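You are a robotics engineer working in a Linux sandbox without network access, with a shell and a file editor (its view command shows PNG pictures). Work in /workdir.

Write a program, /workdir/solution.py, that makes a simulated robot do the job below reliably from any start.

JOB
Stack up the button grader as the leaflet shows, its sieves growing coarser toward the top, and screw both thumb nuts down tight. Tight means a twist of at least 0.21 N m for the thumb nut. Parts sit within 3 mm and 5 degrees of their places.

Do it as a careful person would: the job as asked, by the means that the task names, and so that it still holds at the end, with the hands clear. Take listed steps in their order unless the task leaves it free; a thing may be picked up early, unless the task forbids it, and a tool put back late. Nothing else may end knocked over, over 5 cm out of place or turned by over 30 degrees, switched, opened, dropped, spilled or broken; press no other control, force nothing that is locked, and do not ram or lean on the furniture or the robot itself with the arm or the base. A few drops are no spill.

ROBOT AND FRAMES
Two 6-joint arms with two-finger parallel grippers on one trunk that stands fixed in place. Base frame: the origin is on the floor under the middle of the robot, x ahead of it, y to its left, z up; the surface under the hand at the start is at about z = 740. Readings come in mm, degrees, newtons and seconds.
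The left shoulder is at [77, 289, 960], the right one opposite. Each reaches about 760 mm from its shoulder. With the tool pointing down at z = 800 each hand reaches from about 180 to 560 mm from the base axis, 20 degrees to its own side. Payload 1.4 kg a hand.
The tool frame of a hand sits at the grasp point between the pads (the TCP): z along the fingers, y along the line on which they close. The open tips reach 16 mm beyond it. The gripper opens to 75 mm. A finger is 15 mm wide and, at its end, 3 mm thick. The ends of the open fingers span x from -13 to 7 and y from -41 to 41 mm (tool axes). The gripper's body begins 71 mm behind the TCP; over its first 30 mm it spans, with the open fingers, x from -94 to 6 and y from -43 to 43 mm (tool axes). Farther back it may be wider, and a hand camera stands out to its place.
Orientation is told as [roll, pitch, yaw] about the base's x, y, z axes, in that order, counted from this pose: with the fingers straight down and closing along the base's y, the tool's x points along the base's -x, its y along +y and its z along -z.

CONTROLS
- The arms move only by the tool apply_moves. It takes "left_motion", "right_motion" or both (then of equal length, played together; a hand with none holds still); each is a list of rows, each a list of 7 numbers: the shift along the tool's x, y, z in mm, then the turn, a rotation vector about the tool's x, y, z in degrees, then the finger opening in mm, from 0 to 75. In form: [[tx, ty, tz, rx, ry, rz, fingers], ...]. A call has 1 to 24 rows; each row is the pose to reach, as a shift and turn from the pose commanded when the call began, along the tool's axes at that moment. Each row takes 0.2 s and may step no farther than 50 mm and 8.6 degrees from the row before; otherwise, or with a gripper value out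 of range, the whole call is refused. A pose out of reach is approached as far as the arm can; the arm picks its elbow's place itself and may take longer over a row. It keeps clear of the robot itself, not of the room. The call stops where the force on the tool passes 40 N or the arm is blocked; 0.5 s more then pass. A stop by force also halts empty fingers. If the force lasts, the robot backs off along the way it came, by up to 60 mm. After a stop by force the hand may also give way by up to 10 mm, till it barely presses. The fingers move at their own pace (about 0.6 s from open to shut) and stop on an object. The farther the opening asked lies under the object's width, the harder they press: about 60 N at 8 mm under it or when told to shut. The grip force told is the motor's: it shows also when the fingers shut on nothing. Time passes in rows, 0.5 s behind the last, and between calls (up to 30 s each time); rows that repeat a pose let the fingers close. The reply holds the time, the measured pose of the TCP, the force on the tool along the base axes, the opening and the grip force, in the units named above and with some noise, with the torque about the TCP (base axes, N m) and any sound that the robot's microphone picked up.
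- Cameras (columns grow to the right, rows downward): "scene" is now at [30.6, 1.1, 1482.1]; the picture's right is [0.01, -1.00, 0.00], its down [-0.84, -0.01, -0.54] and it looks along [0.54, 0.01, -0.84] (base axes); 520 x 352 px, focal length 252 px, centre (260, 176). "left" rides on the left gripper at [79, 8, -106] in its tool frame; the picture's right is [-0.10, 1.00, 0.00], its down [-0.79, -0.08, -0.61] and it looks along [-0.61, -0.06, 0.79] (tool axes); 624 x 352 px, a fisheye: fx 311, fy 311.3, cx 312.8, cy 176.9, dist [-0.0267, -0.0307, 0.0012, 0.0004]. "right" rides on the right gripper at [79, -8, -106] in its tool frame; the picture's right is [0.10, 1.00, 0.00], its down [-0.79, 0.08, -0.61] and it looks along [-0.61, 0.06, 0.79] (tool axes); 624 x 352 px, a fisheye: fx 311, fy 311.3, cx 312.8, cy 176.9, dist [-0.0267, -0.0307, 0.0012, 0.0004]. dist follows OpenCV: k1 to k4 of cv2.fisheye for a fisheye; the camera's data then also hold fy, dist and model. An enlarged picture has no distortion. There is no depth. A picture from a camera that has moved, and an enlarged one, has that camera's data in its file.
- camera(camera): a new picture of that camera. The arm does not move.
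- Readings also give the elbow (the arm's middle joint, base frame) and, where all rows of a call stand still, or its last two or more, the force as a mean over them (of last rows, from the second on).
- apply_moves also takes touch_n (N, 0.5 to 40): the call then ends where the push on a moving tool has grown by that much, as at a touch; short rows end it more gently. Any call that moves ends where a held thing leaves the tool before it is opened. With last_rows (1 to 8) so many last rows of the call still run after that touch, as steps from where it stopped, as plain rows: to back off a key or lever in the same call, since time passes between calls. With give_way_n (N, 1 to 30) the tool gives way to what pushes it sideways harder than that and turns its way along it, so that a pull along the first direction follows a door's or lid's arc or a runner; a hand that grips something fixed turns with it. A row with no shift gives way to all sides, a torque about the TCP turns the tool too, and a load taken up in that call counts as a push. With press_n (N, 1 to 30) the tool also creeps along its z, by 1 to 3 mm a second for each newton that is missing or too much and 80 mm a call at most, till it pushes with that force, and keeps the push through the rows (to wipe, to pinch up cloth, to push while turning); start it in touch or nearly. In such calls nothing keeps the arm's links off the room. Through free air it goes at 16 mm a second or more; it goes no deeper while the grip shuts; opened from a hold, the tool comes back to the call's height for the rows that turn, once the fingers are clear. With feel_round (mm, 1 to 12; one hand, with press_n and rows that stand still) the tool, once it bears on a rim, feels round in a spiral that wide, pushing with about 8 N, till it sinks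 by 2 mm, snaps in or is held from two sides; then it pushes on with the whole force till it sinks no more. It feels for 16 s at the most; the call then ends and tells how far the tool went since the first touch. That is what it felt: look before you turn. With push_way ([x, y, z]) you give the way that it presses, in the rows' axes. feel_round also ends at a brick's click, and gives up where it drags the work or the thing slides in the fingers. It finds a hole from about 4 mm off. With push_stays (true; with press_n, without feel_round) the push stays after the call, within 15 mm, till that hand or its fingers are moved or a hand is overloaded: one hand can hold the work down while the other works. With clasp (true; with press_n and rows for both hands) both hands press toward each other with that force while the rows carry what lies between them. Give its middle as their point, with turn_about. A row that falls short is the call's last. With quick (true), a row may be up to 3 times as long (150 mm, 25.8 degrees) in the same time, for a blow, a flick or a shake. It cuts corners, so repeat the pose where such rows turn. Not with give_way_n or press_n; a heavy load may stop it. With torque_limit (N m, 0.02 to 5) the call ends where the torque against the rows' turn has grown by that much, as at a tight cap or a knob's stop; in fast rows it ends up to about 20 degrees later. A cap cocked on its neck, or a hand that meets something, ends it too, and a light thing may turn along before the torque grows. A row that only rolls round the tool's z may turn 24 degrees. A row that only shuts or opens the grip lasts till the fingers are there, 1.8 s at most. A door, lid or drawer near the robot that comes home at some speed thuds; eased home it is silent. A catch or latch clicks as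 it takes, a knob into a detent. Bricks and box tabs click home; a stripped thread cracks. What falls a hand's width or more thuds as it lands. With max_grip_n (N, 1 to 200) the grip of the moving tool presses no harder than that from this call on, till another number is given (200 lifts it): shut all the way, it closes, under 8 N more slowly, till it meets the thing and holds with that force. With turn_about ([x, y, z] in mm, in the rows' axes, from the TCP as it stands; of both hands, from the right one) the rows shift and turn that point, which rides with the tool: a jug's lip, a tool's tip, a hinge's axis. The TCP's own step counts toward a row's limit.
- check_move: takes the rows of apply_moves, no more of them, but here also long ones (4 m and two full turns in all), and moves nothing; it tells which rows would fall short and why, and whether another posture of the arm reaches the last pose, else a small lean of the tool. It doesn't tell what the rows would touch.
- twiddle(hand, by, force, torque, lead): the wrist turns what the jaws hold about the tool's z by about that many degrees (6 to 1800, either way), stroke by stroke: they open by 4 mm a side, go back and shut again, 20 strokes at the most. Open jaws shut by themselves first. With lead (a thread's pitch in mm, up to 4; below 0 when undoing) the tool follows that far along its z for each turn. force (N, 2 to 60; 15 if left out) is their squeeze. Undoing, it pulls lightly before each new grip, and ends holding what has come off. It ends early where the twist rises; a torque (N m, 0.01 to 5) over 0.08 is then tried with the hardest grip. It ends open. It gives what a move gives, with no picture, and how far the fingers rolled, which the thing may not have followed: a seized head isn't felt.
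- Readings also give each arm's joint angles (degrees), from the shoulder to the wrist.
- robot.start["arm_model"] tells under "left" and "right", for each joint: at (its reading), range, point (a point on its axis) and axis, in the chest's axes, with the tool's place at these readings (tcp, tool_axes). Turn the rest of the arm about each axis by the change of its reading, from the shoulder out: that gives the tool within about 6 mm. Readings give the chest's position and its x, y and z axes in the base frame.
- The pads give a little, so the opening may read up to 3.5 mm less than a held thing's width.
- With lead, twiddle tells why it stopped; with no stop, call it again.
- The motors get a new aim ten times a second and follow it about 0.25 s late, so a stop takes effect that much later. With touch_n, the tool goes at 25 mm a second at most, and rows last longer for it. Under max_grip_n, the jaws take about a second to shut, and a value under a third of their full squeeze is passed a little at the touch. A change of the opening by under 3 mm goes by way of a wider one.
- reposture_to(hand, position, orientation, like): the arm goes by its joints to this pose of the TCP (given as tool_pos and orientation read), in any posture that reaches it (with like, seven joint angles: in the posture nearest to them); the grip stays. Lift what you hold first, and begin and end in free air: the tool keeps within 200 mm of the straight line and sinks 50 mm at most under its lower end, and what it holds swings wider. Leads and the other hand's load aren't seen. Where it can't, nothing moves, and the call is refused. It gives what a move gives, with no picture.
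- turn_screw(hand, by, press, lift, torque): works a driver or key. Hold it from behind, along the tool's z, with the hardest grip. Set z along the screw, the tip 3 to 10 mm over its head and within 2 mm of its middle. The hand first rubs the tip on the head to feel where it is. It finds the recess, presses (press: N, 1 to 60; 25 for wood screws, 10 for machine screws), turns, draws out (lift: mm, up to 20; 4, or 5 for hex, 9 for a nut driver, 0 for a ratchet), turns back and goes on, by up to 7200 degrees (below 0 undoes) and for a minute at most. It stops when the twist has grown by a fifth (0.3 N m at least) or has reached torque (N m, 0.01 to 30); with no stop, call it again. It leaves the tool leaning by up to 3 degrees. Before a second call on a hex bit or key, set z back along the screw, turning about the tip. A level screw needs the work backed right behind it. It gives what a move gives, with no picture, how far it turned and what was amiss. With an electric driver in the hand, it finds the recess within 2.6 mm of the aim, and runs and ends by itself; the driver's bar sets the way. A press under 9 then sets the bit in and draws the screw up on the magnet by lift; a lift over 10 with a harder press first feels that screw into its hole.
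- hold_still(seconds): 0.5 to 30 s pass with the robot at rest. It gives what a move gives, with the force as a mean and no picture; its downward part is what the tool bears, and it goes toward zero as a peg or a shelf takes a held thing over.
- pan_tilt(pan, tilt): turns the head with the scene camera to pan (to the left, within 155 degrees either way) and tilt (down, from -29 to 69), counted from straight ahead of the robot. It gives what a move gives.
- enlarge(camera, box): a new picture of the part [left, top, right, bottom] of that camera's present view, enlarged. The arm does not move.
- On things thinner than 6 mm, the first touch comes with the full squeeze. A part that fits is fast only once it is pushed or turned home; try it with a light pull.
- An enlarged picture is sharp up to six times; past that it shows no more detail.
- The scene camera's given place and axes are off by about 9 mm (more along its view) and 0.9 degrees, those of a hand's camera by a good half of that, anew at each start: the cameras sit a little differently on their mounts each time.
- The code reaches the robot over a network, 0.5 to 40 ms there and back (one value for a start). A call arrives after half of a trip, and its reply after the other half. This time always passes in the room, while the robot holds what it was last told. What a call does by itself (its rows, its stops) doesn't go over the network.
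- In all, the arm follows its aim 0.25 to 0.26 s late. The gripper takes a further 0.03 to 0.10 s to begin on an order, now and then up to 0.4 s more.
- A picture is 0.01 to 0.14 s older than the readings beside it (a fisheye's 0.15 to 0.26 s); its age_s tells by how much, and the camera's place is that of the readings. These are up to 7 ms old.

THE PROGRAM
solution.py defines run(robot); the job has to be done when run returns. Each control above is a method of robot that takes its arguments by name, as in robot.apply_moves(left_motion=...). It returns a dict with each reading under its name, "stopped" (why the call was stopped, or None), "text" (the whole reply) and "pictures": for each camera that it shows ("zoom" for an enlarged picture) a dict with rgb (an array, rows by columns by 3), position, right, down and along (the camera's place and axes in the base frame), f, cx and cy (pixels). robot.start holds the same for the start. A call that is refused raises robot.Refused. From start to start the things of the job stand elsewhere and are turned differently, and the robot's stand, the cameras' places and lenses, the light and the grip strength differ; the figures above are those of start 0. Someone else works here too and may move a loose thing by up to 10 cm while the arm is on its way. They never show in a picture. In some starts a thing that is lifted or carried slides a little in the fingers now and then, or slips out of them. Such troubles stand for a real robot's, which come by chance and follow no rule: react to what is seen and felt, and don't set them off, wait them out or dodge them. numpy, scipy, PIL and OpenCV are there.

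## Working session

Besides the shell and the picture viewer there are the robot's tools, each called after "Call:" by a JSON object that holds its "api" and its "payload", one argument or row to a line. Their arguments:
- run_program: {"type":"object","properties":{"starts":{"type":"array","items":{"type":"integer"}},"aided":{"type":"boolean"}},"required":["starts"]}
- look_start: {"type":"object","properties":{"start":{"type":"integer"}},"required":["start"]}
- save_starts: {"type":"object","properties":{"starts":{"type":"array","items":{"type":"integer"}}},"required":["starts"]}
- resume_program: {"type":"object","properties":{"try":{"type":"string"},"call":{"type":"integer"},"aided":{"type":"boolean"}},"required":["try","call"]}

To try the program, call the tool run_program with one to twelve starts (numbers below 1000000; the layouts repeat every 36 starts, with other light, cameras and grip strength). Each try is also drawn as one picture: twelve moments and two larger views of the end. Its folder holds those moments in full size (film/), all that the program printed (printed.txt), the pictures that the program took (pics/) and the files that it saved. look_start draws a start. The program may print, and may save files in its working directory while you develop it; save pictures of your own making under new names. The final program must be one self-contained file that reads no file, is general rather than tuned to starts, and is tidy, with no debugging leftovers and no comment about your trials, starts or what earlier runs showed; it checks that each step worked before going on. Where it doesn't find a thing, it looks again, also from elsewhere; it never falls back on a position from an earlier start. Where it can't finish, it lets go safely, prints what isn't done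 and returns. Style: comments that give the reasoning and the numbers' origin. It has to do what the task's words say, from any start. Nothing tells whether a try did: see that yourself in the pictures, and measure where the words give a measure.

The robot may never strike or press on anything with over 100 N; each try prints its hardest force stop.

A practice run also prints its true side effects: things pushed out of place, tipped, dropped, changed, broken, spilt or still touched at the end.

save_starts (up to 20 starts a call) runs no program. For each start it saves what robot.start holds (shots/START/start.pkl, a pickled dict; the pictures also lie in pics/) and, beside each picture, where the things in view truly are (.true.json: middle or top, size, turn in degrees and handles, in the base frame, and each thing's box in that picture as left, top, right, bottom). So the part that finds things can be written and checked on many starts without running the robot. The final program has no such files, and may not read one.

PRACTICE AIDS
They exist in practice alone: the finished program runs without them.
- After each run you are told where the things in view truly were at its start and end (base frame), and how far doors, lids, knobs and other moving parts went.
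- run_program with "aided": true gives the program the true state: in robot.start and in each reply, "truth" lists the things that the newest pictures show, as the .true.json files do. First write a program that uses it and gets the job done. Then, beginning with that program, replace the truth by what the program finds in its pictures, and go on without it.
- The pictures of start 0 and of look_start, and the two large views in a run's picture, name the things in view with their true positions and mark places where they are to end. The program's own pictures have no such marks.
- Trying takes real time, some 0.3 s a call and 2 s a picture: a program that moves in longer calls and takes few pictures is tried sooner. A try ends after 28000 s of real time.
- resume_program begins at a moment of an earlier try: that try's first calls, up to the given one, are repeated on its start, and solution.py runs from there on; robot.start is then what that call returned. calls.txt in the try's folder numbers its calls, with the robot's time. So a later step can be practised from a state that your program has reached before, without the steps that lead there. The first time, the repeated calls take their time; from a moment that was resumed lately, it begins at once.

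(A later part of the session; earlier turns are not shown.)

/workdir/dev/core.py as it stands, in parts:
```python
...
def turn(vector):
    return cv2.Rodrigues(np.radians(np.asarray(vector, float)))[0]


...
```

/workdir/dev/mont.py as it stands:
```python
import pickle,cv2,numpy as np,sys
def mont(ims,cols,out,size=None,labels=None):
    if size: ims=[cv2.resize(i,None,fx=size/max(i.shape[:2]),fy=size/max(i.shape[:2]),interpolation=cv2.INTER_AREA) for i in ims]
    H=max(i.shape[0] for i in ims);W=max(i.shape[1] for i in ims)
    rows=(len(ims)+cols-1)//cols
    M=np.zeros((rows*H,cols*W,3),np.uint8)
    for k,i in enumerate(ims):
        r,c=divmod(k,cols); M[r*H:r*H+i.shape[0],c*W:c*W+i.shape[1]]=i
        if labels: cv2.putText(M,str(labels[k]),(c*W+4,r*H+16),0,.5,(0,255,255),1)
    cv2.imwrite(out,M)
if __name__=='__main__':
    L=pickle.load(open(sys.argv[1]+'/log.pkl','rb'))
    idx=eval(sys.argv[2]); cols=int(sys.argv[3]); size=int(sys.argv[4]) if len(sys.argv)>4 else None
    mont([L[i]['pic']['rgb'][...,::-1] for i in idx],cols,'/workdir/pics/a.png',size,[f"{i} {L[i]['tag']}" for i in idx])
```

Call:
{"api": "resume_program", "payload": {
  "try": "020_start0",
  "call": 449,
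  "aided": true
}}

```text
start 0: the program ran to its end; ended at 875 s after 195 calls; force stops 0; side effects: grader nut is still touched; picture: runs/021_start0/film.png
truly, at the start (base frame, mm): grader base middle [540.0, -43.0, 828.0], turned -92.0 degrees; catch pan middle [386.0, -253.0, 755.0], turned -108.0 degrees; pink sieve middle [660.0, 201.0, 755.0], turned -167.0 degrees; teal sieve middle [519.0, -233.0, 755.0], turned -93.0 degrees; orange sieve middle [380.0, 188.0, 755.0], turned -74.0 degrees; purple sieve middle [663.0, -231.0, 755.0], turned -104.0 degrees; grader lid middle [517.0, 128.0, 757.0], turned -101.0 degrees; clamp bar middle [435.0, -36.0, 746.0], turned -92.0 degrees; collar middle [346.0, -19.0, 745.0], turned -69.0 degrees; collar middle [386.0, 47.0, 745.0], turned -117.0 degrees; thumb nut middle [330.0, 65.0, 750.0], turned -8.0 degrees; thumb nut middle [360.0, -97.0, 750.0], turned 29.0 degrees; teal box left front ear middle [404.0, -371.0, 741.0], turned to -0.0 degrees (shut 90.0, open 0.0); teal box left side middle [493.0, -371.0, 741.0], turned to 0.0 degrees (shut 90.0, open 0.0); blue t-shirt middle [449.0, 410.0, 762.0], its own corners (two of the hem, then the upper outer ends) [[423.0, 426.0, 741.0], [466.0, 378.0, 776.0], [463.0, 330.0, 773.0], [413.0, 511.0, 746.0]], the middle of its top edge [552.0, 348.0, 744.0], 25% lying open; teal box inner wall middle [355.0, -500.0, 741.0], turned to -0.0 degrees (shut 90.0, open 0.0)
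truly, at the end (base frame, mm): grader base middle [541.0, -42.0, 828.0], turned -92.0 degrees; catch pan middle [540.0, -43.0, 770.0], turned -54.0 degrees; pink sieve middle [539.0, -44.0, 794.0], turned 152.0 degrees; teal sieve middle [539.0, -44.0, 818.0], turned -53.0 degrees; orange sieve middle [539.0, -44.0, 842.0], turned -97.0 degrees; purple sieve middle [539.0, -43.0, 866.0], turned -80.0 degrees; grader lid middle [540.0, -43.0, 892.0], turned -117.0 degrees; clamp bar middle [541.0, -42.0, 897.0], turned -92.0 degrees; collar middle [542.0, 25.0, 900.0], turned -63.0 degrees; collar middle [539.0, -109.0, 916.0], turned -160.0 degrees; thumb nut middle [543.0, 24.0, 916.0], turned -112.0 degrees; thumb nut middle [360.0, -97.0, 750.0], turned 29.0 degrees; teal box inner wall middle [355.0, -500.0, 741.0], turned to -0.0 degrees (shut 90.0, open 0.0); teal box wall top middle [381.0, -500.0, 741.0], turned to -0.0 degrees (shut 90.0, open 0.0); teal box front wall middle [406.0, -500.0, 741.0], turned to -0.0 degrees (shut 90.0, open 0.0); teal box left front ear middle [404.0, -371.0, 741.0], turned to -0.0 degrees (shut 90.0, open 0.0)
truly, parts that move: teal box left front ear turns from 90 (shut) to 0 (open) degrees: -0 at the start, -0 to -0 on the way, -0 at the end; teal box left side turns from 90 (shut) to 0 (open) degrees: 0 at the start, 0 to 0 on the way, 0 at the end; teal box inner wall turns from 90 (shut) to 0 (open) degrees: -0 at the start, -0 to -0 on the way, -0 at the end; teal box wall top turns from 90 (shut) to 0 (open) degrees: -0 at the start, -0 to -0 on the way, -0 at the end; teal box front wall turns from 90 (shut) to 0 (open) degrees: -0 at the start, -0 to -0 on the way, -0 at the end
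```

```bash
cd /workdir; grep -v "  fit p" runs/021_start0/notes.txt | cut -c1-260 | tail -120 | awk 'NR<=22 || NR%3==0 || NR>105'; grep -v "  fit p" runs/013_start0/notes.txt | tail -24 | cut -c1-200
```

```text
[488 662s] stroke 7 3.55 [-0.33  0.67  4.35  0.12  0.14 24.09] [-0.34 -0.29  4.57  0.03  0.19 24.05] [  0.38   1.13   3.92   0.24  -0.32 -79.65] ([-11.6, 2.6, -0.1], [-0.1, 0.0, 0.14], 30.5) (([543.0, 24.0, 921.0], -154.0, 0), ([540.0, -43.0, 828.0], -92.0, 0)
[492 672s] stroke 8 3.19 [ 1.19 -1.28  2.43 -0.01 -0.07 24.04] [ 0.77 -0.19  2.22  0.04 -0.32 24.17] [  0.35   0.85   1.23   0.03  -0.68 -79.75] ([-0.9, 0.5, 0.1], [-0.03, -0.02, 0.08], 31.3) (([543.0, 24.0, 921.0], 102.0, 0), ([540.0, -43.0, 828.0], -92.0, 0)
[496 682s] stroke 9 2.83 [-0.56 -1.27  4.2  -0.24  0.22 23.98] [-0.67 -0.61  4.02 -0.03  0.02 24.45] [  0.33   2.33   3.15   0.15  -0.24 -79.58] ([-10.0, 1.2, -0.5], [0.13, 0.03, 0.05], 30.1) (([543.0, 24.0, 920.0], -2.0, 0), ([540.0, -43.0, 828.0], -92.0, 0))
[499 683s] seen ['purple sieve', 'lid', 'clamp bar', 'collar', 'collar', 'thumb nut'] [-1.86 -0.25  1.46  1.98 -4.56  0.  ]
[499 683s]   err base(-8.5,-5.3,-0.4) thum(-8.3,-8.0,-2.1)
[503 694s] stroke 10 2.47 [-1.34  0.71  3.7  -0.4  -0.2  24.05] [ 0.25 -0.47  3.86 -0.44 -0.21 23.97] [  0.26   1.27   2.99   0.03  -0.33 -79.73] ([-12.7, 2.5, -1.7], [-0.03, -0.06, 0.11], 30.9) (([543.0, 24.0, 920.0], -105.0, 0), ([541.0, -43.0, 828.0], -92.0
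[507 704s] stroke 11 2.11 [-0.03  0.26  2.12 -0.03 -0.05 24.13] [ 0.05  0.21  2.15 -0.05 -0.05 24.12] [  0.44   1.19   1.61   0.19  -0.36 -79.27] ([-11.1, 2.6, 0.2], [0.04, 0.13, 0.07], 30.6) (([543.0, 24.0, 920.0], 150.0, 0), ([541.0, -43.0, 828.0], -92.0, 0)
[511 713s] stroke 12 1.74 [ 0.08  0.02  2.47 -0.09  0.06 23.7 ] [ 0.15 -0.1   2.49  0.05 -0.24 24.15] [  0.7    1.08   1.94  -0.1   -0.05 -79.67] ([-0.1, 0.4, 1.0], [0.08, 0.05, -0.06], 30.9) (([543.0, 24.0, 919.0], 47.0, 0), ([541.0, -43.0, 828.0], -92.0, 0))
[515 723s] stroke 13 1.38 [ 0.83 -0.33  1.29  0.11 -0.15 23.97] [ 0.88  0.23  1.09 -0.04 -0.27 24.35] [  0.74   0.72   0.61  -0.22  -0.49 -79.84] ([0.9, -0.6, -1.0], [0.13, 0.01, 0.09], 30.8) (([543.0, 24.0, 919.0], -58.0, 0), ([541.0, -43.0, 828.0], -92.0, 0)
[519 732s] stroke 14 1.02 [-1.09 -0.18  0.75 -0.21  0.12 24.22] [-0.44 -0.44  1.63 -0.14 -0.04 24.14] [ -0.08   1.37   0.86   0.23  -0.58 -79.57] ([-12.1, 2.1, 0.1], [-0.05, -0.11, 0.12], 30.9) (([543.0, 24.0, 919.0], -161.0, 0), ([541.0, -43.0, 828.0], -92.0,
[522 734s] seen ['purple sieve', 'lid', 'clamp bar', 'collar', 'collar', 'thumb nut'] [-1.2  -0.2   1.18  1.77 -4.34 -0.  ]
[522 734s]   err base(-9.5,-5.3,-0.4) thum(-8.3,-7.3,-1.3)
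[522 734s] CHECKPOINT 522
[525 740s] gripped 0 1.02 [ 0.73 -0.04  1.52 -0.33 -0.36 24.25] ([-7.7, 6.1, 0.4], [-0.09, -0.05, -0.1], 30.9)
[526 741s]   step 16.0 0.05 [ 1.12  0.77  2.42 -0.31 -0.2 ] ([8.8, -8.7, 1.0], [0.23, 0.15, 0.08], 30.9) (([543.0, 24.0, 919.0], -169.0, 0), ([541.0, -43.0, 828.0], -92.0, 0))
[527 742s]   step 8.0 0.63 [ 0.78  0.63  2.17 -0.29 -0.28] ([4.7, -5.4, 1.1], [-0.04, 0.05, 0.13], 30.9) (([543.0, 24.0, 919.0], -177.0, 0), ([541.0, -43.0, 828.0], -92.0, 0))
[528 743s]   step 0.0 0.39 [ 0.63  0.46  1.91 -0.17 -0.19] ([4.5, -3.8, -0.1], [-0.1, -0.07, 0.16], 30.9) (([543.0, 24.0, 919.0], 175.0, 0), ([541.0, -43.0, 828.0], -92.0, 0))
[529 744s]   step -8.0 0.34 [ 0.51  0.45  2.05 -0.18 -0.12] ([5.5, -4.5, 0.1], [0.01, 0.04, 0.07], 30.9) (([543.0, 24.0, 919.0], 167.0, 0), ([541.0, -43.0, 828.0], -92.0, 0))
[530 745s]   step -16.0 0.3 [ 0.49  0.28  2.18 -0.2   0.04] ([8.3, -5.9, 1.0], [0.12, 0.18, 0.14], 30.9) (([543.0, 24.0, 919.0], 159.0, 0), ([541.0, -43.0, 828.0], -92.0, 0))
[531 746s]   step -24.0 0.19 [ 0.31  0.24  2.06 -0.09  0.  ] ([8.7, -6.0, 0.5], [0.12, 0.17, 0.11], 30.9) (([543.0, 24.0, 918.0], 151.0, 0), ([541.0, -43.0, 828.0], -92.0, 0))
[532 747s]   step -32.0 0.18 [ 0.33  0.08  1.9   0.01 -0.05] ([1.2, -1.7, 0.6], [-0.1, -0.19, 0.1], 30.9) (([543.0, 24.0, 918.0], 143.0, 0), ([541.0, -43.0, 828.0], -92.0, 0))
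[533 748s]   step -40.0 0.51 [ 0.39  0.31  0.93 -0.07 -0.08] ([-9.1, 3.1, -0.1], [-0.06, -0.23, 0.1], 30.9) (([543.0, 24.0, 918.0], 135.0, 0), ([541.0, -43.0, 828.0], -92.0, 0))
[535 750s]   step -56.0 0.29 [ 0.55  0.27  1.3  -0.02 -0.04] ([-6.8, 2.1, 0.4], [0.11, -0.08, 0.11], 30.9) (([543.0, 24.0, 918.0], 119.0, 0), ([541.0, -43.0, 828.0], -92.0, 0))
[538 753s]   step -80.0 0.36 [ 0.62  0.36  1.61 -0.15  0.05] ([-5.3, 1.2, -0.5], [-0.04, 0.01, 0.05], 30.9) (([543.0, 24.0, 918.0], 95.0, 0), ([541.0, -43.0, 828.0], -92.0, 0))
[543 760s]   step 8.0 0.52 [ 0.09  0.27  0.99 -0.33 -0.07] ([3.9, -3.7, 0.1], [-0.07, -0.04, 0.06], 30.5) (([543.0, 24.0, 918.0], 80.0, 0), ([541.0, -43.0, 828.0], -92.0, 0))
[546 763s]   step -16.0 0.64 [-0.17  0.26  0.92  0.05 -0.16] ([5.0, -3.6, -0.6], [-0.11, -0.01, 0.1], 30.5) (([543.0, 24.0, 918.0], 56.0, 0), ([541.0, -43.0, 828.0], -92.0, 0))
[549 766s]   step -40.0 0.42 [-0.37  0.57  0.87  0.17 -0.27] ([0.7, -0.7, 0.2], [0.07, 0.1, 0.07], 30.4) (([543.0, 24.0, 918.0], 33.0, 0), ([541.0, -43.0, 828.0], -92.0, 0))
[552 769s]   step -64.0 0.48 [ 0.11  0.99  0.36 -0.19 -0.11] ([-9.5, 2.9, -0.5], [0.13, -0.07, 0.13], 30.4) (([543.0, 24.0, 918.0], 9.0, 0), ([541.0, -43.0, 828.0], -92.0, 0))
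[557 777s] gripped 2 0.3 [ 0.27  0.01 -0.43 -0.1  -0.43 24.17] ([2.2, -1.8, 3.3], [-0.11, 0.04, -0.05], 30.8)
[560 780s]   step 0.0 0.54 [ 0.19  0.42 -0.52  0.02 -0.04] ([-2.0, -0.3, -0.2], [-0.12, -0.13, 0.11], 30.8) (([543.0, 24.0, 918.0], -30.0, 0), ([541.0, -43.0, 828.0], -92.0, 0))
[563 783s]   step -24.0 0.49 [-0.22  0.48 -0.57  0.09 -0.06] ([1.3, -1.0, -1.7], [0.09, 0.0, 0.13], 30.8) (([543.0, 24.0, 918.0], -54.0, 0), ([541.0, -43.0, 828.0], -92.0, 0))
[566 786s]   step -48.0 0.6 [-0.32  0.86 -0.58  0.25 -0.27] ([-6.1, 2.6, -1.0], [-0.1, -0.16, 0.1], 30.8) (([543.0, 24.0, 918.0], -78.0, 0), ([541.0, -43.0, 828.0], -92.0, 0))
[569 789s]   step -72.0 0.59 [ 0.06  1.05 -0.75  0.2  -0.5 ] ([-9.8, 3.1, -0.6], [-0.05, -0.13, 0.12], 30.8) (([543.0, 24.0, 918.0], -101.0, 0), ([541.0, -43.0, 828.0], -92.0, 0))
[574 796s]   step 16.0 0.38 [-0.1   0.25  0.99 -0.23 -0.09] ([6.1, -6.6, 0.4], [0.0, -0.08, 0.09], 30.4) (([543.0, 24.0, 918.0], -118.0, 0), ([541.0, -43.0, 828.0], -92.0, 0))
[577 800s]   step -8.0 0.39 [-0.43  0.52  0.82  0.03  0.  ] ([5.7, -4.7, 1.0], [-0.04, 0.14, 0.14], 30.4) (([543.0, 24.0, 917.0], -141.0, 0), ([541.0, -43.0, 828.0], -92.0, 0))
[580 802s]   step -32.0 0.67 [-0.59  0.64  0.84  0.05 -0.05] ([8.4, -5.1, -1.0], [-0.04, 0.27, 0.11], 30.4) (([543.0, 24.0, 917.0], -165.0, 0), ([541.0, -43.0, 828.0], -92.0, 0))
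[583 805s]   step -56.0 0.65 [-0.41  1.48 -0.05  0.33 -0.26] ([-6.4, 2.7, 0.1], [-0.07, -0.16, 0.12], 30.4) (([543.0, 24.0, 917.0], 171.0, 0), ([541.0, -43.0, 828.0], -92.0, 0))
[586 808s]   step -80.0 0.25 [ 0.36  1.97  0.39  0.19 -0.5 ] ([-3.4, 0.0, -0.4], [0.01, -0.02, 0.03], 30.4) (([543.0, 24.0, 917.0], 146.0, 0), ([541.0, -43.0, 828.0], -92.0, 0))
[591 816s]   step 8.0 0.31 [-0.3   0.44  1.82  0.06 -0.03] ([8.0, -9.4, 0.9], [0.2, -0.01, 0.11], 30.8) (([543.0, 24.0, 917.0], 131.0, 0), ([541.0, -43.0, 828.0], -92.0, 0))
[594 819s]   step -16.0 0.5 [-0.72  0.62  1.09  0.28 -0.09] ([-0.7, -1.7, 0.9], [-0.17, -0.13, 0.15], 30.8) (([543.0, 24.0, 917.0], 107.0, 0), ([541.0, -43.0, 828.0], -92.0, 0))
[597 822s]   step -40.0 0.74 [-0.89  0.88  1.07  0.29 -0.26] ([-1.3, 0.0, 0.6], [-0.16, 0.05, 0.16], 30.8) (([543.0, 24.0, 917.0], 84.0, 0), ([541.0, -43.0, 828.0], -92.0, 0))
[600 824s]   step -64.0 0.67 [-0.08  1.68  0.78  0.19 -0.35] ([-11.6, 4.1, 0.3], [0.03, -0.22, 0.13], 30.8) (([543.0, 24.0, 917.0], 60.0, 0), ([541.0, -43.0, 828.0], -92.0, 0))
[605 832s] gripped 5 0 [ 0.46 -0.11  0.83  0.03  0.03 24.5 ] ([-4.7, 6.3, 1.2], [-0.2, -0.09, -0.06], 30.7)
[608 835s]   step 0.0 0.73 [0.5  0.66 0.98 0.02 0.18] ([5.6, -5.1, -0.4], [0.0, -0.07, 0.17], 30.7) (([543.0, 24.0, 917.0], 21.0, 0), ([541.0, -43.0, 828.0], -92.0, 0))
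[611 838s]   step -24.0 1.63 [0.19 0.18 0.38 0.04 0.4 ] ([-0.5, -0.7, -0.3], [-0.12, -0.15, 0.33], 30.7) (([543.0, 24.0, 917.0], -3.0, 0), ([541.0, -43.0, 828.0], -92.0, 0))
[614 841s]   step -48.0 1.33 [-0.02  0.39  0.61  0.22  0.3 ] ([-5.6, 0.8, -0.1], [-0.07, 0.02, 0.23], 30.7) (([543.0, 24.0, 917.0], -27.0, 0), ([541.0, -43.0, 828.0], -92.0, 0))
[617 844s]   step -72.0 1.66 [ 0.28  0.62  0.54  0.52 -0.09] ([-0.9, -1.1, 0.0], [-0.11, 0.05, 0.4], 30.7) (([543.0, 24.0, 917.0], -50.0, 0), ([541.0, -43.0, 828.0], -92.0, 0))
[622 852s]   step 16.0 1.02 [-0.2   0.19  1.14 -0.62  0.2 ] ([-0.3, -1.4, -0.2], [0.03, -0.17, 0.27], 30.6) (([543.0, 24.0, 917.0], -58.0, 0), ([541.0, -43.0, 828.0], -92.0, 0))
[625 855s]   step -8.0 1.68 [-0.82  0.19  1.54 -0.02  0.57] ([6.1, -5.5, -0.2], [-0.01, 0.11, 0.32], 30.5) (([543.0, 24.0, 916.0], -79.0, 0), ([541.0, -43.0, 828.0], -92.0, 0))
[628 858s]   step -32.0 2.28 [-0.06  0.19  0.83  0.51  0.67] ([0.1, -1.6, 0.5], [0.03, 0.18, 0.45], 30.7) (([543.0, 24.0, 916.0], -98.0, 0), ([541.0, -43.0, 828.0], -92.0, 0))
[629 858s]   step -40.0 2.28 [ 1.63 -0.69  0.68  0.19  0.36] ([-6.0, 0.5, 0.9], [0.03, -0.04, 0.43], 30.8) (([543.0, 24.0, 916.0], -99.0, 0), ([541.0, -43.0, 828.0], -92.0, 0))
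[630 859s]   step -48.0 1.75 [0.08 0.7  0.76 0.63 0.32] ([-6.9, 0.9, -1.0], [0.02, -0.02, 0.36], 30.7) (([543.0, 24.0, 916.0], -99.0, 0), ([541.0, -43.0, 828.0], -92.0, 0))
[631 860s]   step -56.0 1.5 [ 1.39 -0.67  0.94  0.27  0.12] ([-10.0, 2.5, 0.2], [0.08, -0.14, 0.47], 30.6) (([543.0, 24.0, 916.0], -100.0, 0), ([541.0, -43.0, 828.0], -92.0, 0))
[632 861s]   step -64.0 1.95 [ 1.39 -1.1   1.01  0.23  0.1 ] ([-7.6, 1.3, 0.3], [0.07, -0.14, 0.44], 30.4) (([543.0, 24.0, 916.0], -104.0, 0), ([541.0, -43.0, 828.0], -92.0, 0))
[633 862s]   step -72.0 1.88 [ 1.01 -0.86  0.97  0.36 -0.24] ([-6.9, 0.3, -0.3], [0.12, -0.22, 0.5], 30.4) (([543.0, 24.0, 916.0], -112.0, 0), ([541.0, -43.0, 828.0], -92.0, 0))
[634 863s]   step -80.0 1.52 [ 1.12 -1.43  0.86  0.26 -0.08] ([-8.8, 0.8, -0.3], [0.08, -0.05, 0.46], 30.7) (([543.0, 24.0, 916.0], -112.0, 0), ([541.0, -43.0, 828.0], -92.0, 0))
[637 869s] gripped 7 0 [-0.69 -0.58 -0.56  0.12  0.05 24.12] ([-0.7, 1.0, 3.1], [-0.13, 0.12, -0.09], 30.7)
[638 870s]   step 16.0 2.0 [ 0.42  0.14 -0.6  -0.58  0.76] ([0.9, -2.5, 1.3], [-0.11, 0.06, 0.4], 30.9) (([543.0, 24.0, 916.0], -112.0, 0), ([541.0, -42.0, 828.0], -92.0, 0))
[639 871s]   step 8.0 1.8 [-0.31  0.08 -0.44 -0.2   1.02] ([1.2, -2.5, 0.2], [-0.06, 0.16, 0.4], 30.9) (([543.0, 24.0, 916.0], -112.0, 0), ([541.0, -42.0, 828.0], -92.0, 0))
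[640 872s]   step 0.0 1.66 [ 1.23 -0.39  0.08 -0.5   0.78] ([9.9, -8.5, 0.1], [0.28, 0.19, 0.44], 31.2) (([543.0, 24.0, 916.0], -112.0, 0), ([541.0, -42.0, 828.0], -92.0, 0))
[641 873s]   step -8.0 1.62 [ 2.12 -0.45  0.45 -0.6   0.7 ] ([9.7, -8.4, 0.4], [0.15, 0.11, 0.35], 30.6) (([543.0, 24.0, 916.0], -112.0, 0), ([541.0, -42.0, 828.0], -92.0, 0))
[642 874s]   step -16.0 2.69 [ 3.44 -0.74 -0.07 -0.38  0.69] ([5.1, -4.6, 0.3], [-0.02, 0.13, 0.43], 30.8) (([543.0, 24.0, 916.0], -112.0, 0), ([541.0, -42.0, 828.0], -92.0, 0))
[642 874s] CHECKPOINT 642
[644 875s] (([543.0, 24.0, 916.0], -112.0, 0), ([541.0, -42.0, 828.0], -92.0, 0))
[644 875s] cpu 6.75 pictures 109
[374 468s] released collar True [ 0.39 -0.15  0.56  0.32  0.29  0.  ]
[374 468s]   err base(-8.5,-5.3,-0.5) coll(-9.1,-5.7,-0.3)
[375 469s] CHECKPOINT 375
[375 469s] PLAN collar 0.75 ('left', 35.0, np.float64(-48.0))
[392 498s] settle [-0.12 -0.04 -0.14 -0.12  0.01  0.24]
[393 500s] grasp miss [-0.24  0.02  0.96  0.14  0.1  -0.24]
[393 500s] settle [-0.24  0.02  0.96  0.14  0.1  -0.24]
[394 501s] gripped collar 20.3 23.0 [ 0.03  0.41  1.04  0.24  0.19 -0.18]
[394 501s]   err coll(-8.6,-3.0,0.0)
[397 504s] in hand [-0.47 -0.05 -0.07  0.05 -0.26 -0.04]
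[397 504s]   err coll(-8.5,-4.4,-0.7)
[397 504s] place heading -32.0 0.13
[404 515s] seen ['teal sieve', 'purple sieve', 'lid', 'clamp bar', 'collar', 'collar'] [-0.01 -0.94 43.31  0.5   0.48 -0.06]
[404 515s]   err coll(-8.9,-6.3,-0.8) coll(-7.8,-5.3,-0.7 t1)
[407 519s] seen ['pink sieve', 'teal sieve', 'purple sieve', 'lid', 'clamp bar', 'collar', 'collar'] [-0.31  0.34 21.61  0.69  0.66  0.  ]
[407 519s]   err coll(-8.9,-6.3,-0.8) coll(-7.1,-6.0,-1.4 t1)
[409 522s] settle [ 0.08 -0.45 -0.04  0.03 -0.03 -0.08] [-0.09  0.45 21.54 -0.03  0.03  0.08]
[410 524s] down [ 0.43  0.05  0.15  0.07 -0.08  0.28] [1.3, -0.1, 3.6]
[412 525s] down seen [ 1.04 -0.29  0.36  0.55  0.61  0.34]
[412 525s]   err coll(-8.8,-6.2,-1.8) coll(-6.7,-5.6,-1.6 t1)
[416 530s] released collar True [-0.11 -0.39  0.54 -0.1  -0.27 -0.  ]
[416 530s]   err base(-8.6,-5.3,-0.4) coll(-7.4,-5.4,-0.5)
[417 531s] CHECKPOINT 417
[417 531s] cpu 44.51 pictures 99
```

View /workdir/runs/021_start0/film.png

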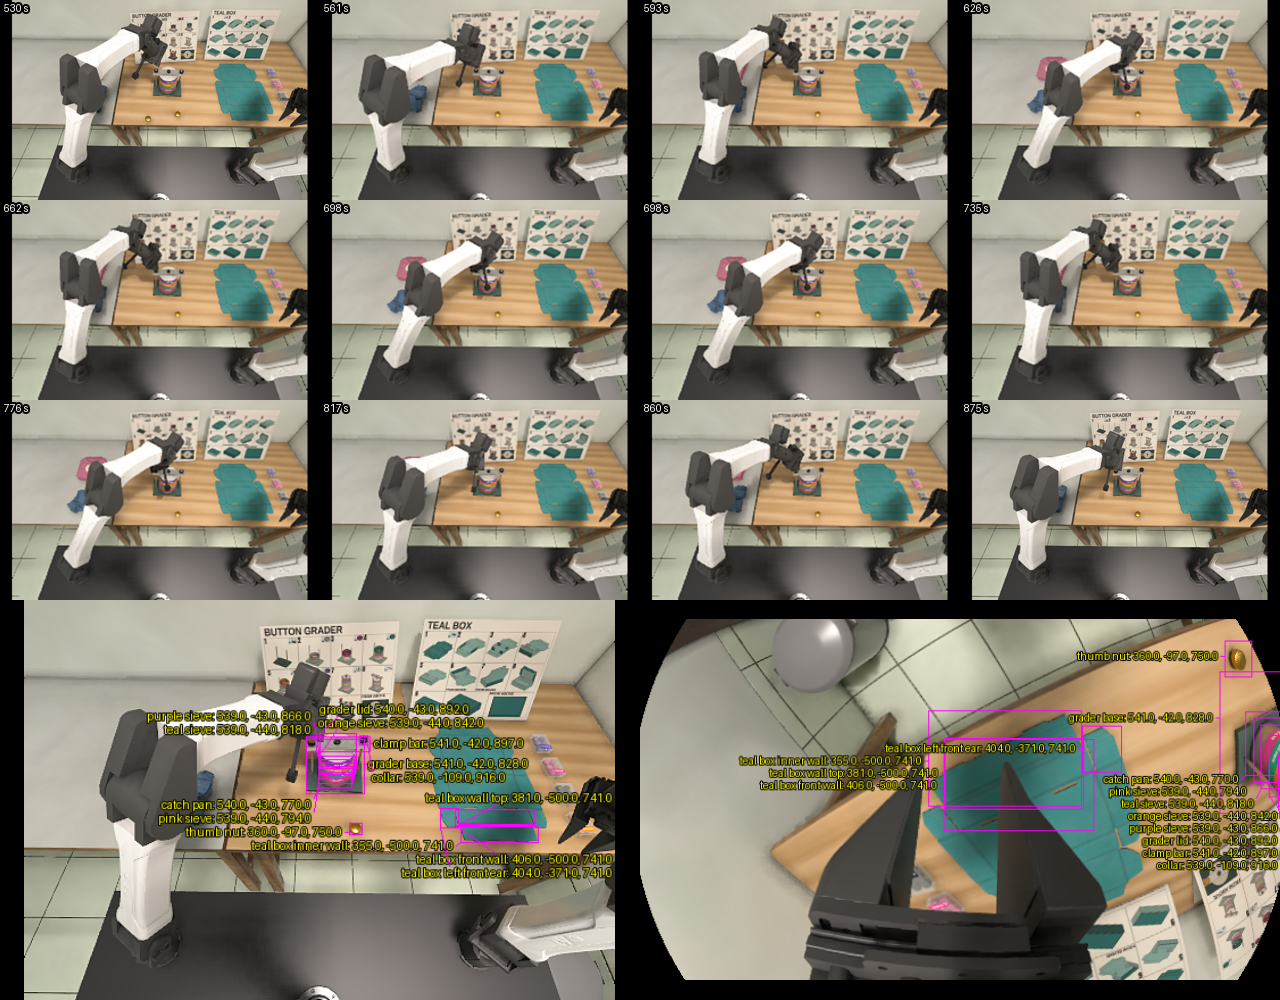

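```bash
cd /workdir; cat > /tmp/a.py <<'EOF'
import pickle,sys
for d in sys.argv[1:]:
    s,log=pickle.load(open(d+'/log.pkl','rb'))
    last=None
    for i,(n,k,r) in enumerate(log):
        if isinstance(r,str) or not r.get('truth'): continue
        c=sorted((t['centre'],t['yaw'],t['tilt']) for t in r['truth'] if t['name']=='collar')
        c=[(round(x[0][1]/10),x[0][2],x[2]) for x in c]
        if c!=last and (d[-10:-7]!='013' or i>380): print(d,i,r.get('t'),n,c)
        last=c
EOF
python3 /tmp/a.py runs/013_start0 runs/020_start0 runs/021_start0 | tail -50
```

```text
runs/013_start0 394 502.9 apply_moves [(-2, 806.0, 0), (-11, 902.0, 0)]
runs/013_start0 397 509.9 apply_moves [(1, 944.0, 0), (-11, 902.0, 0)]
runs/013_start0 398 511.6 apply_moves [(-11, 902.0, 0), (2, 963.0, 0)]
runs/013_start0 401 514.3 apply_moves [(-11, 902.0, 0), (2, 945.0, 1)]
runs/013_start0 404 518.0 apply_moves [(-11, 902.0, 0), (2, 924.0, 1)]
runs/013_start0 407 521.0 apply_moves [(-11, 902.0, 0), (2, 924.0, 0)]
runs/013_start0 409 523.6 apply_moves [(-11, 903.0, 0), (2, 903.0, 1)]
runs/013_start0 412 526.5 apply_moves [(-11, 903.0, 0), (2, 902.0, 0)]
runs/013_start0 413 528.5 apply_moves [(-11, 902.0, 0), (2, 902.0, 0)]
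runs/020_start0 0 537.0 apply_moves [(-11, 902.0, 0), (2, 902.0, 0)]
runs/021_start0 0 577.6 apply_moves [(-11, 902.0, 0), (2, 902.0, 0)]
runs/021_start0 104 771.0 apply_moves [(-11, 903.0, 0), (2, 902.0, 0)]
runs/021_start0 115 784.7 apply_moves [(-11, 904.0, 1), (2, 902.0, 0)]
runs/021_start0 116 785.6 apply_moves [(-11, 904.0, 1), (2, 902.0, 1)]
runs/021_start0 118 787.6 apply_moves [(-11, 905.0, 1), (2, 902.0, 1)]
runs/021_start0 125 797.4 apply_moves [(-11, 905.0, 2), (2, 902.0, 1)]
runs/021_start0 126 798.5 apply_moves [(-11, 906.0, 2), (2, 902.0, 1)]
runs/021_start0 127 799.5 apply_moves [(-11, 907.0, 2), (2, 902.0, 1)]
runs/021_start0 128 800.4 apply_moves [(-11, 907.0, 2), (2, 902.0, 2)]
runs/021_start0 129 801.4 apply_moves [(-11, 907.0, 3), (2, 902.0, 2)]
runs/021_start0 130 802.3 apply_moves [(-11, 908.0, 3), (2, 902.0, 2)]
runs/021_start0 131 803.4 apply_moves [(-11, 908.0, 3), (2, 901.0, 2)]
runs/021_start0 132 804.3 apply_moves [(-11, 909.0, 3), (2, 901.0, 3)]
runs/021_start0 134 806.3 apply_moves [(-11, 909.0, 4), (2, 901.0, 3)]
runs/021_start0 135 807.2 apply_moves [(-11, 910.0, 4), (2, 901.0, 3)]
runs/021_start0 140 815.0 apply_moves [(-11, 911.0, 4), (2, 901.0, 3)]
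runs/021_start0 141 815.9 apply_moves [(-11, 911.0, 4), (2, 901.0, 4)]
runs/021_start0 144 818.8 apply_moves [(-11, 912.0, 5), (2, 901.0, 4)]
runs/021_start0 146 820.7 apply_moves [(-11, 913.0, 5), (2, 901.0, 4)]
runs/021_start0 149 823.5 apply_moves [(-11, 913.0, 6), (2, 901.0, 4)]
runs/021_start0 150 824.5 apply_moves [(-11, 914.0, 6), (2, 901.0, 4)]
runs/021_start0 156 833.4 apply_moves [(-11, 914.0, 6), (2, 901.0, 5)]
runs/021_start0 158 835.3 apply_moves [(-11, 914.0, 6), (2, 900.0, 5)]
runs/021_start0 159 836.2 apply_moves [(-11, 914.0, 6), (2, 900.0, 6)]
runs/021_start0 160 837.4 apply_moves [(-11, 914.0, 6), (2, 900.0, 5)]
runs/021_start0 161 838.3 apply_moves [(-11, 915.0, 6), (2, 900.0, 6)]
runs/021_start0 169 846.0 apply_moves [(-11, 915.0, 7), (2, 900.0, 6)]
runs/021_start0 174 853.7 apply_moves [(-11, 916.0, 7), (2, 900.0, 6)]
runs/021_start0 187 869.1 apply_moves [(-11, 916.0, 7), (2, 900.0, 7)]
```

```bash
cd /workdir; grep "  fit p" runs/021_start0/notes.txt | cut -c1-220; cat dev/fits.py; ls runs/021_start0/fit runs/020_start0/fit | tr '\n' ' '
```

```text
[476 633s]   fit p106.1 left f=807 oran=0.03 purp=0.95 lid=0.98 clam=0.75 coll=0.86 coll=0.95 thum=0.59
[476 633s]   fit p106.2 left f=807 purp=0.95 lid=0.99 clam=0.87 coll=0.93 coll=0.98 thum=0.60
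[499 683s]   fit p107.1 left f=820 oran=0.07 purp=0.96 lid=0.96 clam=0.73 coll=1.00 coll=0.80 thum=0.41
[499 683s]   fit p107.2 left f=820 purp=0.98 lid=0.98 clam=0.97 coll=1.00 coll=0.86
[499 683s]   fit p107.3 left f=820 thum=0.75
[522 734s]   fit p108.1 left f=836 purp=0.98 lid=0.98 clam=0.61 coll=0.81 coll=0.92 thum=0.51
[644 875s]   fit p109.1 left f=332 base=0.73 teal=0.35 oran=0.55 purp=0.72 lid=0.94 clam=0.30 coll=0.11 coll=0.29 thum=0.42
[644 875s]   fit p109.2 left f=332 base=0.80 oran=0.61 purp=0.68 lid=0.94
[644 875s]   fit p109.3 left f=332 clam=0.27
[644 875s]   fit p109.4 left f=332 clam=0.42
[644 875s]   fit p109.5 left f=332 coll=0.09
[644 875s]   fit p109.6 left f=332 coll=0.80
[644 875s]   fit p109.7 left f=332 coll=0.62
[644 875s]   fit p109.8 left f=332 thum=0.63
import sys,cv2
from mont import mont
d=sys.argv[1];ids=sys.argv[2].split(',');cols=int(sys.argv[3]);size=int(sys.argv[4]) if len(sys.argv)>4 else None
mont([cv2.imread(f"{d}/fit/{i if '.' in i else i+'.1'}.jpg") for i in ids],cols,'/workdir/pics/a.png',size,ids)
runs/020_start0/fit: 100.1.jpg 101.1.jpg 102.1.jpg 103.1.jpg 104.1.jpg 104.2.jpg 105.1.jpg 105.2.jpg 106.1.jpg 106.2.jpg 107.1.jpg 107.2.jpg 108.1.jpg 108.2.jpg 109.1.jpg 110.1.jpg 110.2.jpg 111.1.jpg 111.2.jpg 112.1.jpg 113.1.jpg 114.1.jpg 115.1.jpg  runs/021_start0/fit: 106.1.jpg 106.2.jpg 107.1.jpg 107.2.jpg 107.3.jpg 108.1.jpg 109.1.jpg 109.2.jpg 109.3.jpg 109.4.jpg 109.5.jpg 109.6.jpg 109.7.jpg 109.8.jpg 
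```

```bash
cd /workdir/dev; python3 fits.py ../runs/021_start0 106.2,107.1,108.1,109.1 2 624
```

```text
(no output)
```

View /workdir/pics/a.png

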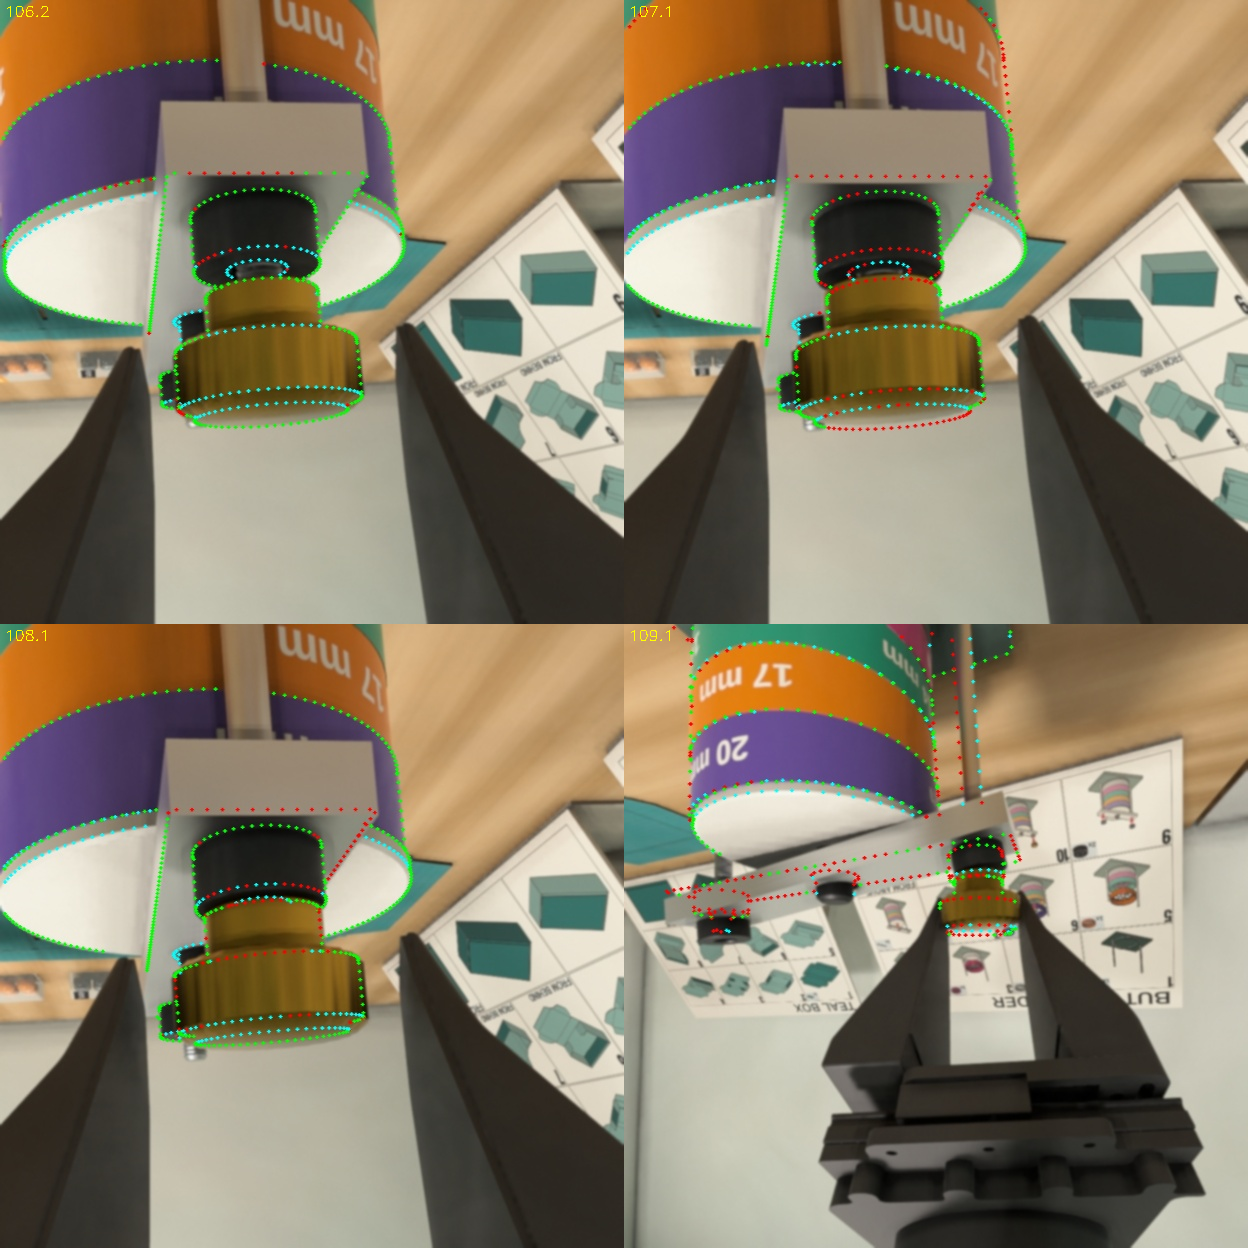

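```bash
cd /workdir; grep -E "released|PLAN|down |in hand|gripped" runs/013_start0/notes.txt | cut -c1-150
```

```text
[51 68s] PLAN catch pan 0.99 ('right', 27.999999999999996, np.float64(8.0))
[65 87s] gripped catch pan 3.4 36.4 [ 2.71  1.45  1.47  0.13 -0.28  0.25]
[68 90s] in hand [-3.   -0.29 -0.79  0.99  1.08 -0.53]
[85 112s] down [-1.32 -0.64 -0.72  0.1   0.31  0.19] [-4.2, -2.0, 2.0]
[87 113s] down seen [-0.85 -0.29 -0.09 -0.17 -0.11  0.21]
[91 117s] released catch pan True [-0.1   0.21 -0.04 -0.34  0.01 -0.  ]
[92 121s] PLAN pink sieve 1.16 ('left', 41.0, np.float64(-16.0))
[109 149s] gripped pink sieve 3.3 36.1 [-1.06  1.27 -0.31  0.07  0.27  0.27]
[112 152s] in hand [ 0.41 -0.18  0.49 -0.97 -1.4   0.84]
[128 171s] down [-1.02  0.9  -0.76  0.2   0.28  0.03] [1.5, -1.9, 3.1]
[130 172s] down seen [ 0.11  0.66  0.23  0.42 -0.28  0.06]
[134 176s] released pink sieve True [ 0.21 -0.08 -0.35  0.36 -0.42  0.  ]
[135 179s] PLAN teal sieve 0.61 ('right', 27.999999999999996, np.float64(16.0))
[152 208s] gripped teal sieve 3.7 35.9 [ 2.52  2.37  1.16  0.02 -0.51  0.05]
[155 211s] in hand [-4.06 -0.03  0.23  0.34 -0.55 -0.18]
[169 231s] down [-2.58 -0.63 -0.97 -0.21  0.58  0.16] [-0.3, -0.8, 4.4]
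[171 232s] down seen [-2.   -0.48 -0.22 -0.26  0.36  0.2 ]
[175 236s] released teal sieve True [ 0.56  1.37 -0.68  0.25  0.22  0.  ]
[176 239s] PLAN orange sieve 0.58 ('right', 27.999999999999996, np.float64(72.0))
[190 256s] gripped orange sieve 3.5 36.6 [-0.86  1.95 -0.6   0.07  0.34 -0.05]
[193 258s] in hand [-2.51  0.    1.68  0.6  -0.08 -0.32]
[205 274s] down [-3.   -1.13 -0.55 -0.3   0.53 -0.02] [2.1, 0.3, 6.9]
[207 276s] down seen [-2.69 -0.85 -0.03 -0.27  0.5   0.04]
[211 280s] released orange sieve True [-0.65  1.34 -0.29  0.33  0.27  0.  ]
[212 283s] PLAN purple sieve 0.8 ('right', 35.0, np.float64(16.0))
[227 301s] gripped purple sieve 3.4 36.5 [ 0.65 -0.17  0.38  0.05  0.25  0.08]
[230 303s] in hand [-1.37  0.02  0.06  0.92 -0.76 -0.64]
[246 321s] down [-3.34 -1.21 -0.95  0.02  0.59 -0.26] [0.4, 0.3, 3.1]
[248 322s] down seen [-2.58 -1.03  0.27 -0.48  0.59 -0.27]
[252 327s] released purple sieve True [-0.64  0.54 -0.76  0.11  0.17  0.  ]
[253 329s] PLAN lid 0.95 ('right', 41.0, np.float64(40.0))
[265 343s] gripped lid 15.0 39.3 [-3.81 -1.28 -1.58 -0.63  0.49 -0.23]
[268 346s] in hand [ 3.83  0.12 -1.72 -0.01  0.5   0.01]
[284 363s] down [-2.56 -1.27 -0.01 -0.19  0.48 -0.04] [-0.3, -1.0, 2.8]
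[286 364s] down seen [-1.89 -0.5   0.59  0.03 -0.12 -0.03]
[290 369s] released lid True [ 0.    0.82  0.01  0.   -0.11  0.  ]
[291 370s] PLAN clamp bar 3.51 ('right', 46.0, np.float64(87.38628336544588))
[306 389s] gripped clamp bar 31.6 48.7 [-0.08 -0.48 -0.56  0.02  0.07 -0.09]
[309 394s] in hand [ 0.34 -0.01  0.18 -0.03  0.09  0.05]
[325 413s] down [ 0.67  0.26 -0.25 -0.08 -0.52  0.29] [4.0, 1.1, 4.1]
[327 414s] down seen [ 0.32  1.43  0.74 -0.01 -0.57  0.27]
[331 419s] released clamp bar True [-0.18  0.4   0.73  0.07  0.07 -0.11]
[332 421s] PLAN collar 0.55 ('right', 27.999999999999996, np.float64(64.0))
[349 440s] gripped collar 20.8 21.6 [-3.1  -1.   -0.49 -0.45  0.17  0.39]
[352 443s] in hand [ 2.26  0.04 -0.31 -0.11  0.24  0.06]
[368 462s] down [ 0.96 -0.24 -0.34  0.24 -0.03  0.23] [2.4, 1.9, 5.3]
[370 463s] down seen [ 1.24  0.49 -0.32  0.32 -0.52  0.19]
[374 468s] released collar True [ 0.39 -0.15  0.56  0.32  0.29  0.  ]
[375 469s] PLAN collar 0.75 ('left', 35.0, np.float64(-48.0))
[394 501s] gripped collar 20.3 23.0 [ 0.03  0.41  1.04  0.24  0.19 -0.18]
[397 504s] in hand [-0.47 -0.05 -0.07  0.05 -0.26 -0.04]
[410 524s] down [ 0.43  0.05  0.15  0.07 -0.08  0.28] [1.3, -0.1, 3.6]
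[412 525s] down seen [ 1.04 -0.29  0.36  0.55  0.61  0.34]
[416 530s] released collar True [-0.11 -0.39  0.54 -0.1  -0.27 -0.  ]
```

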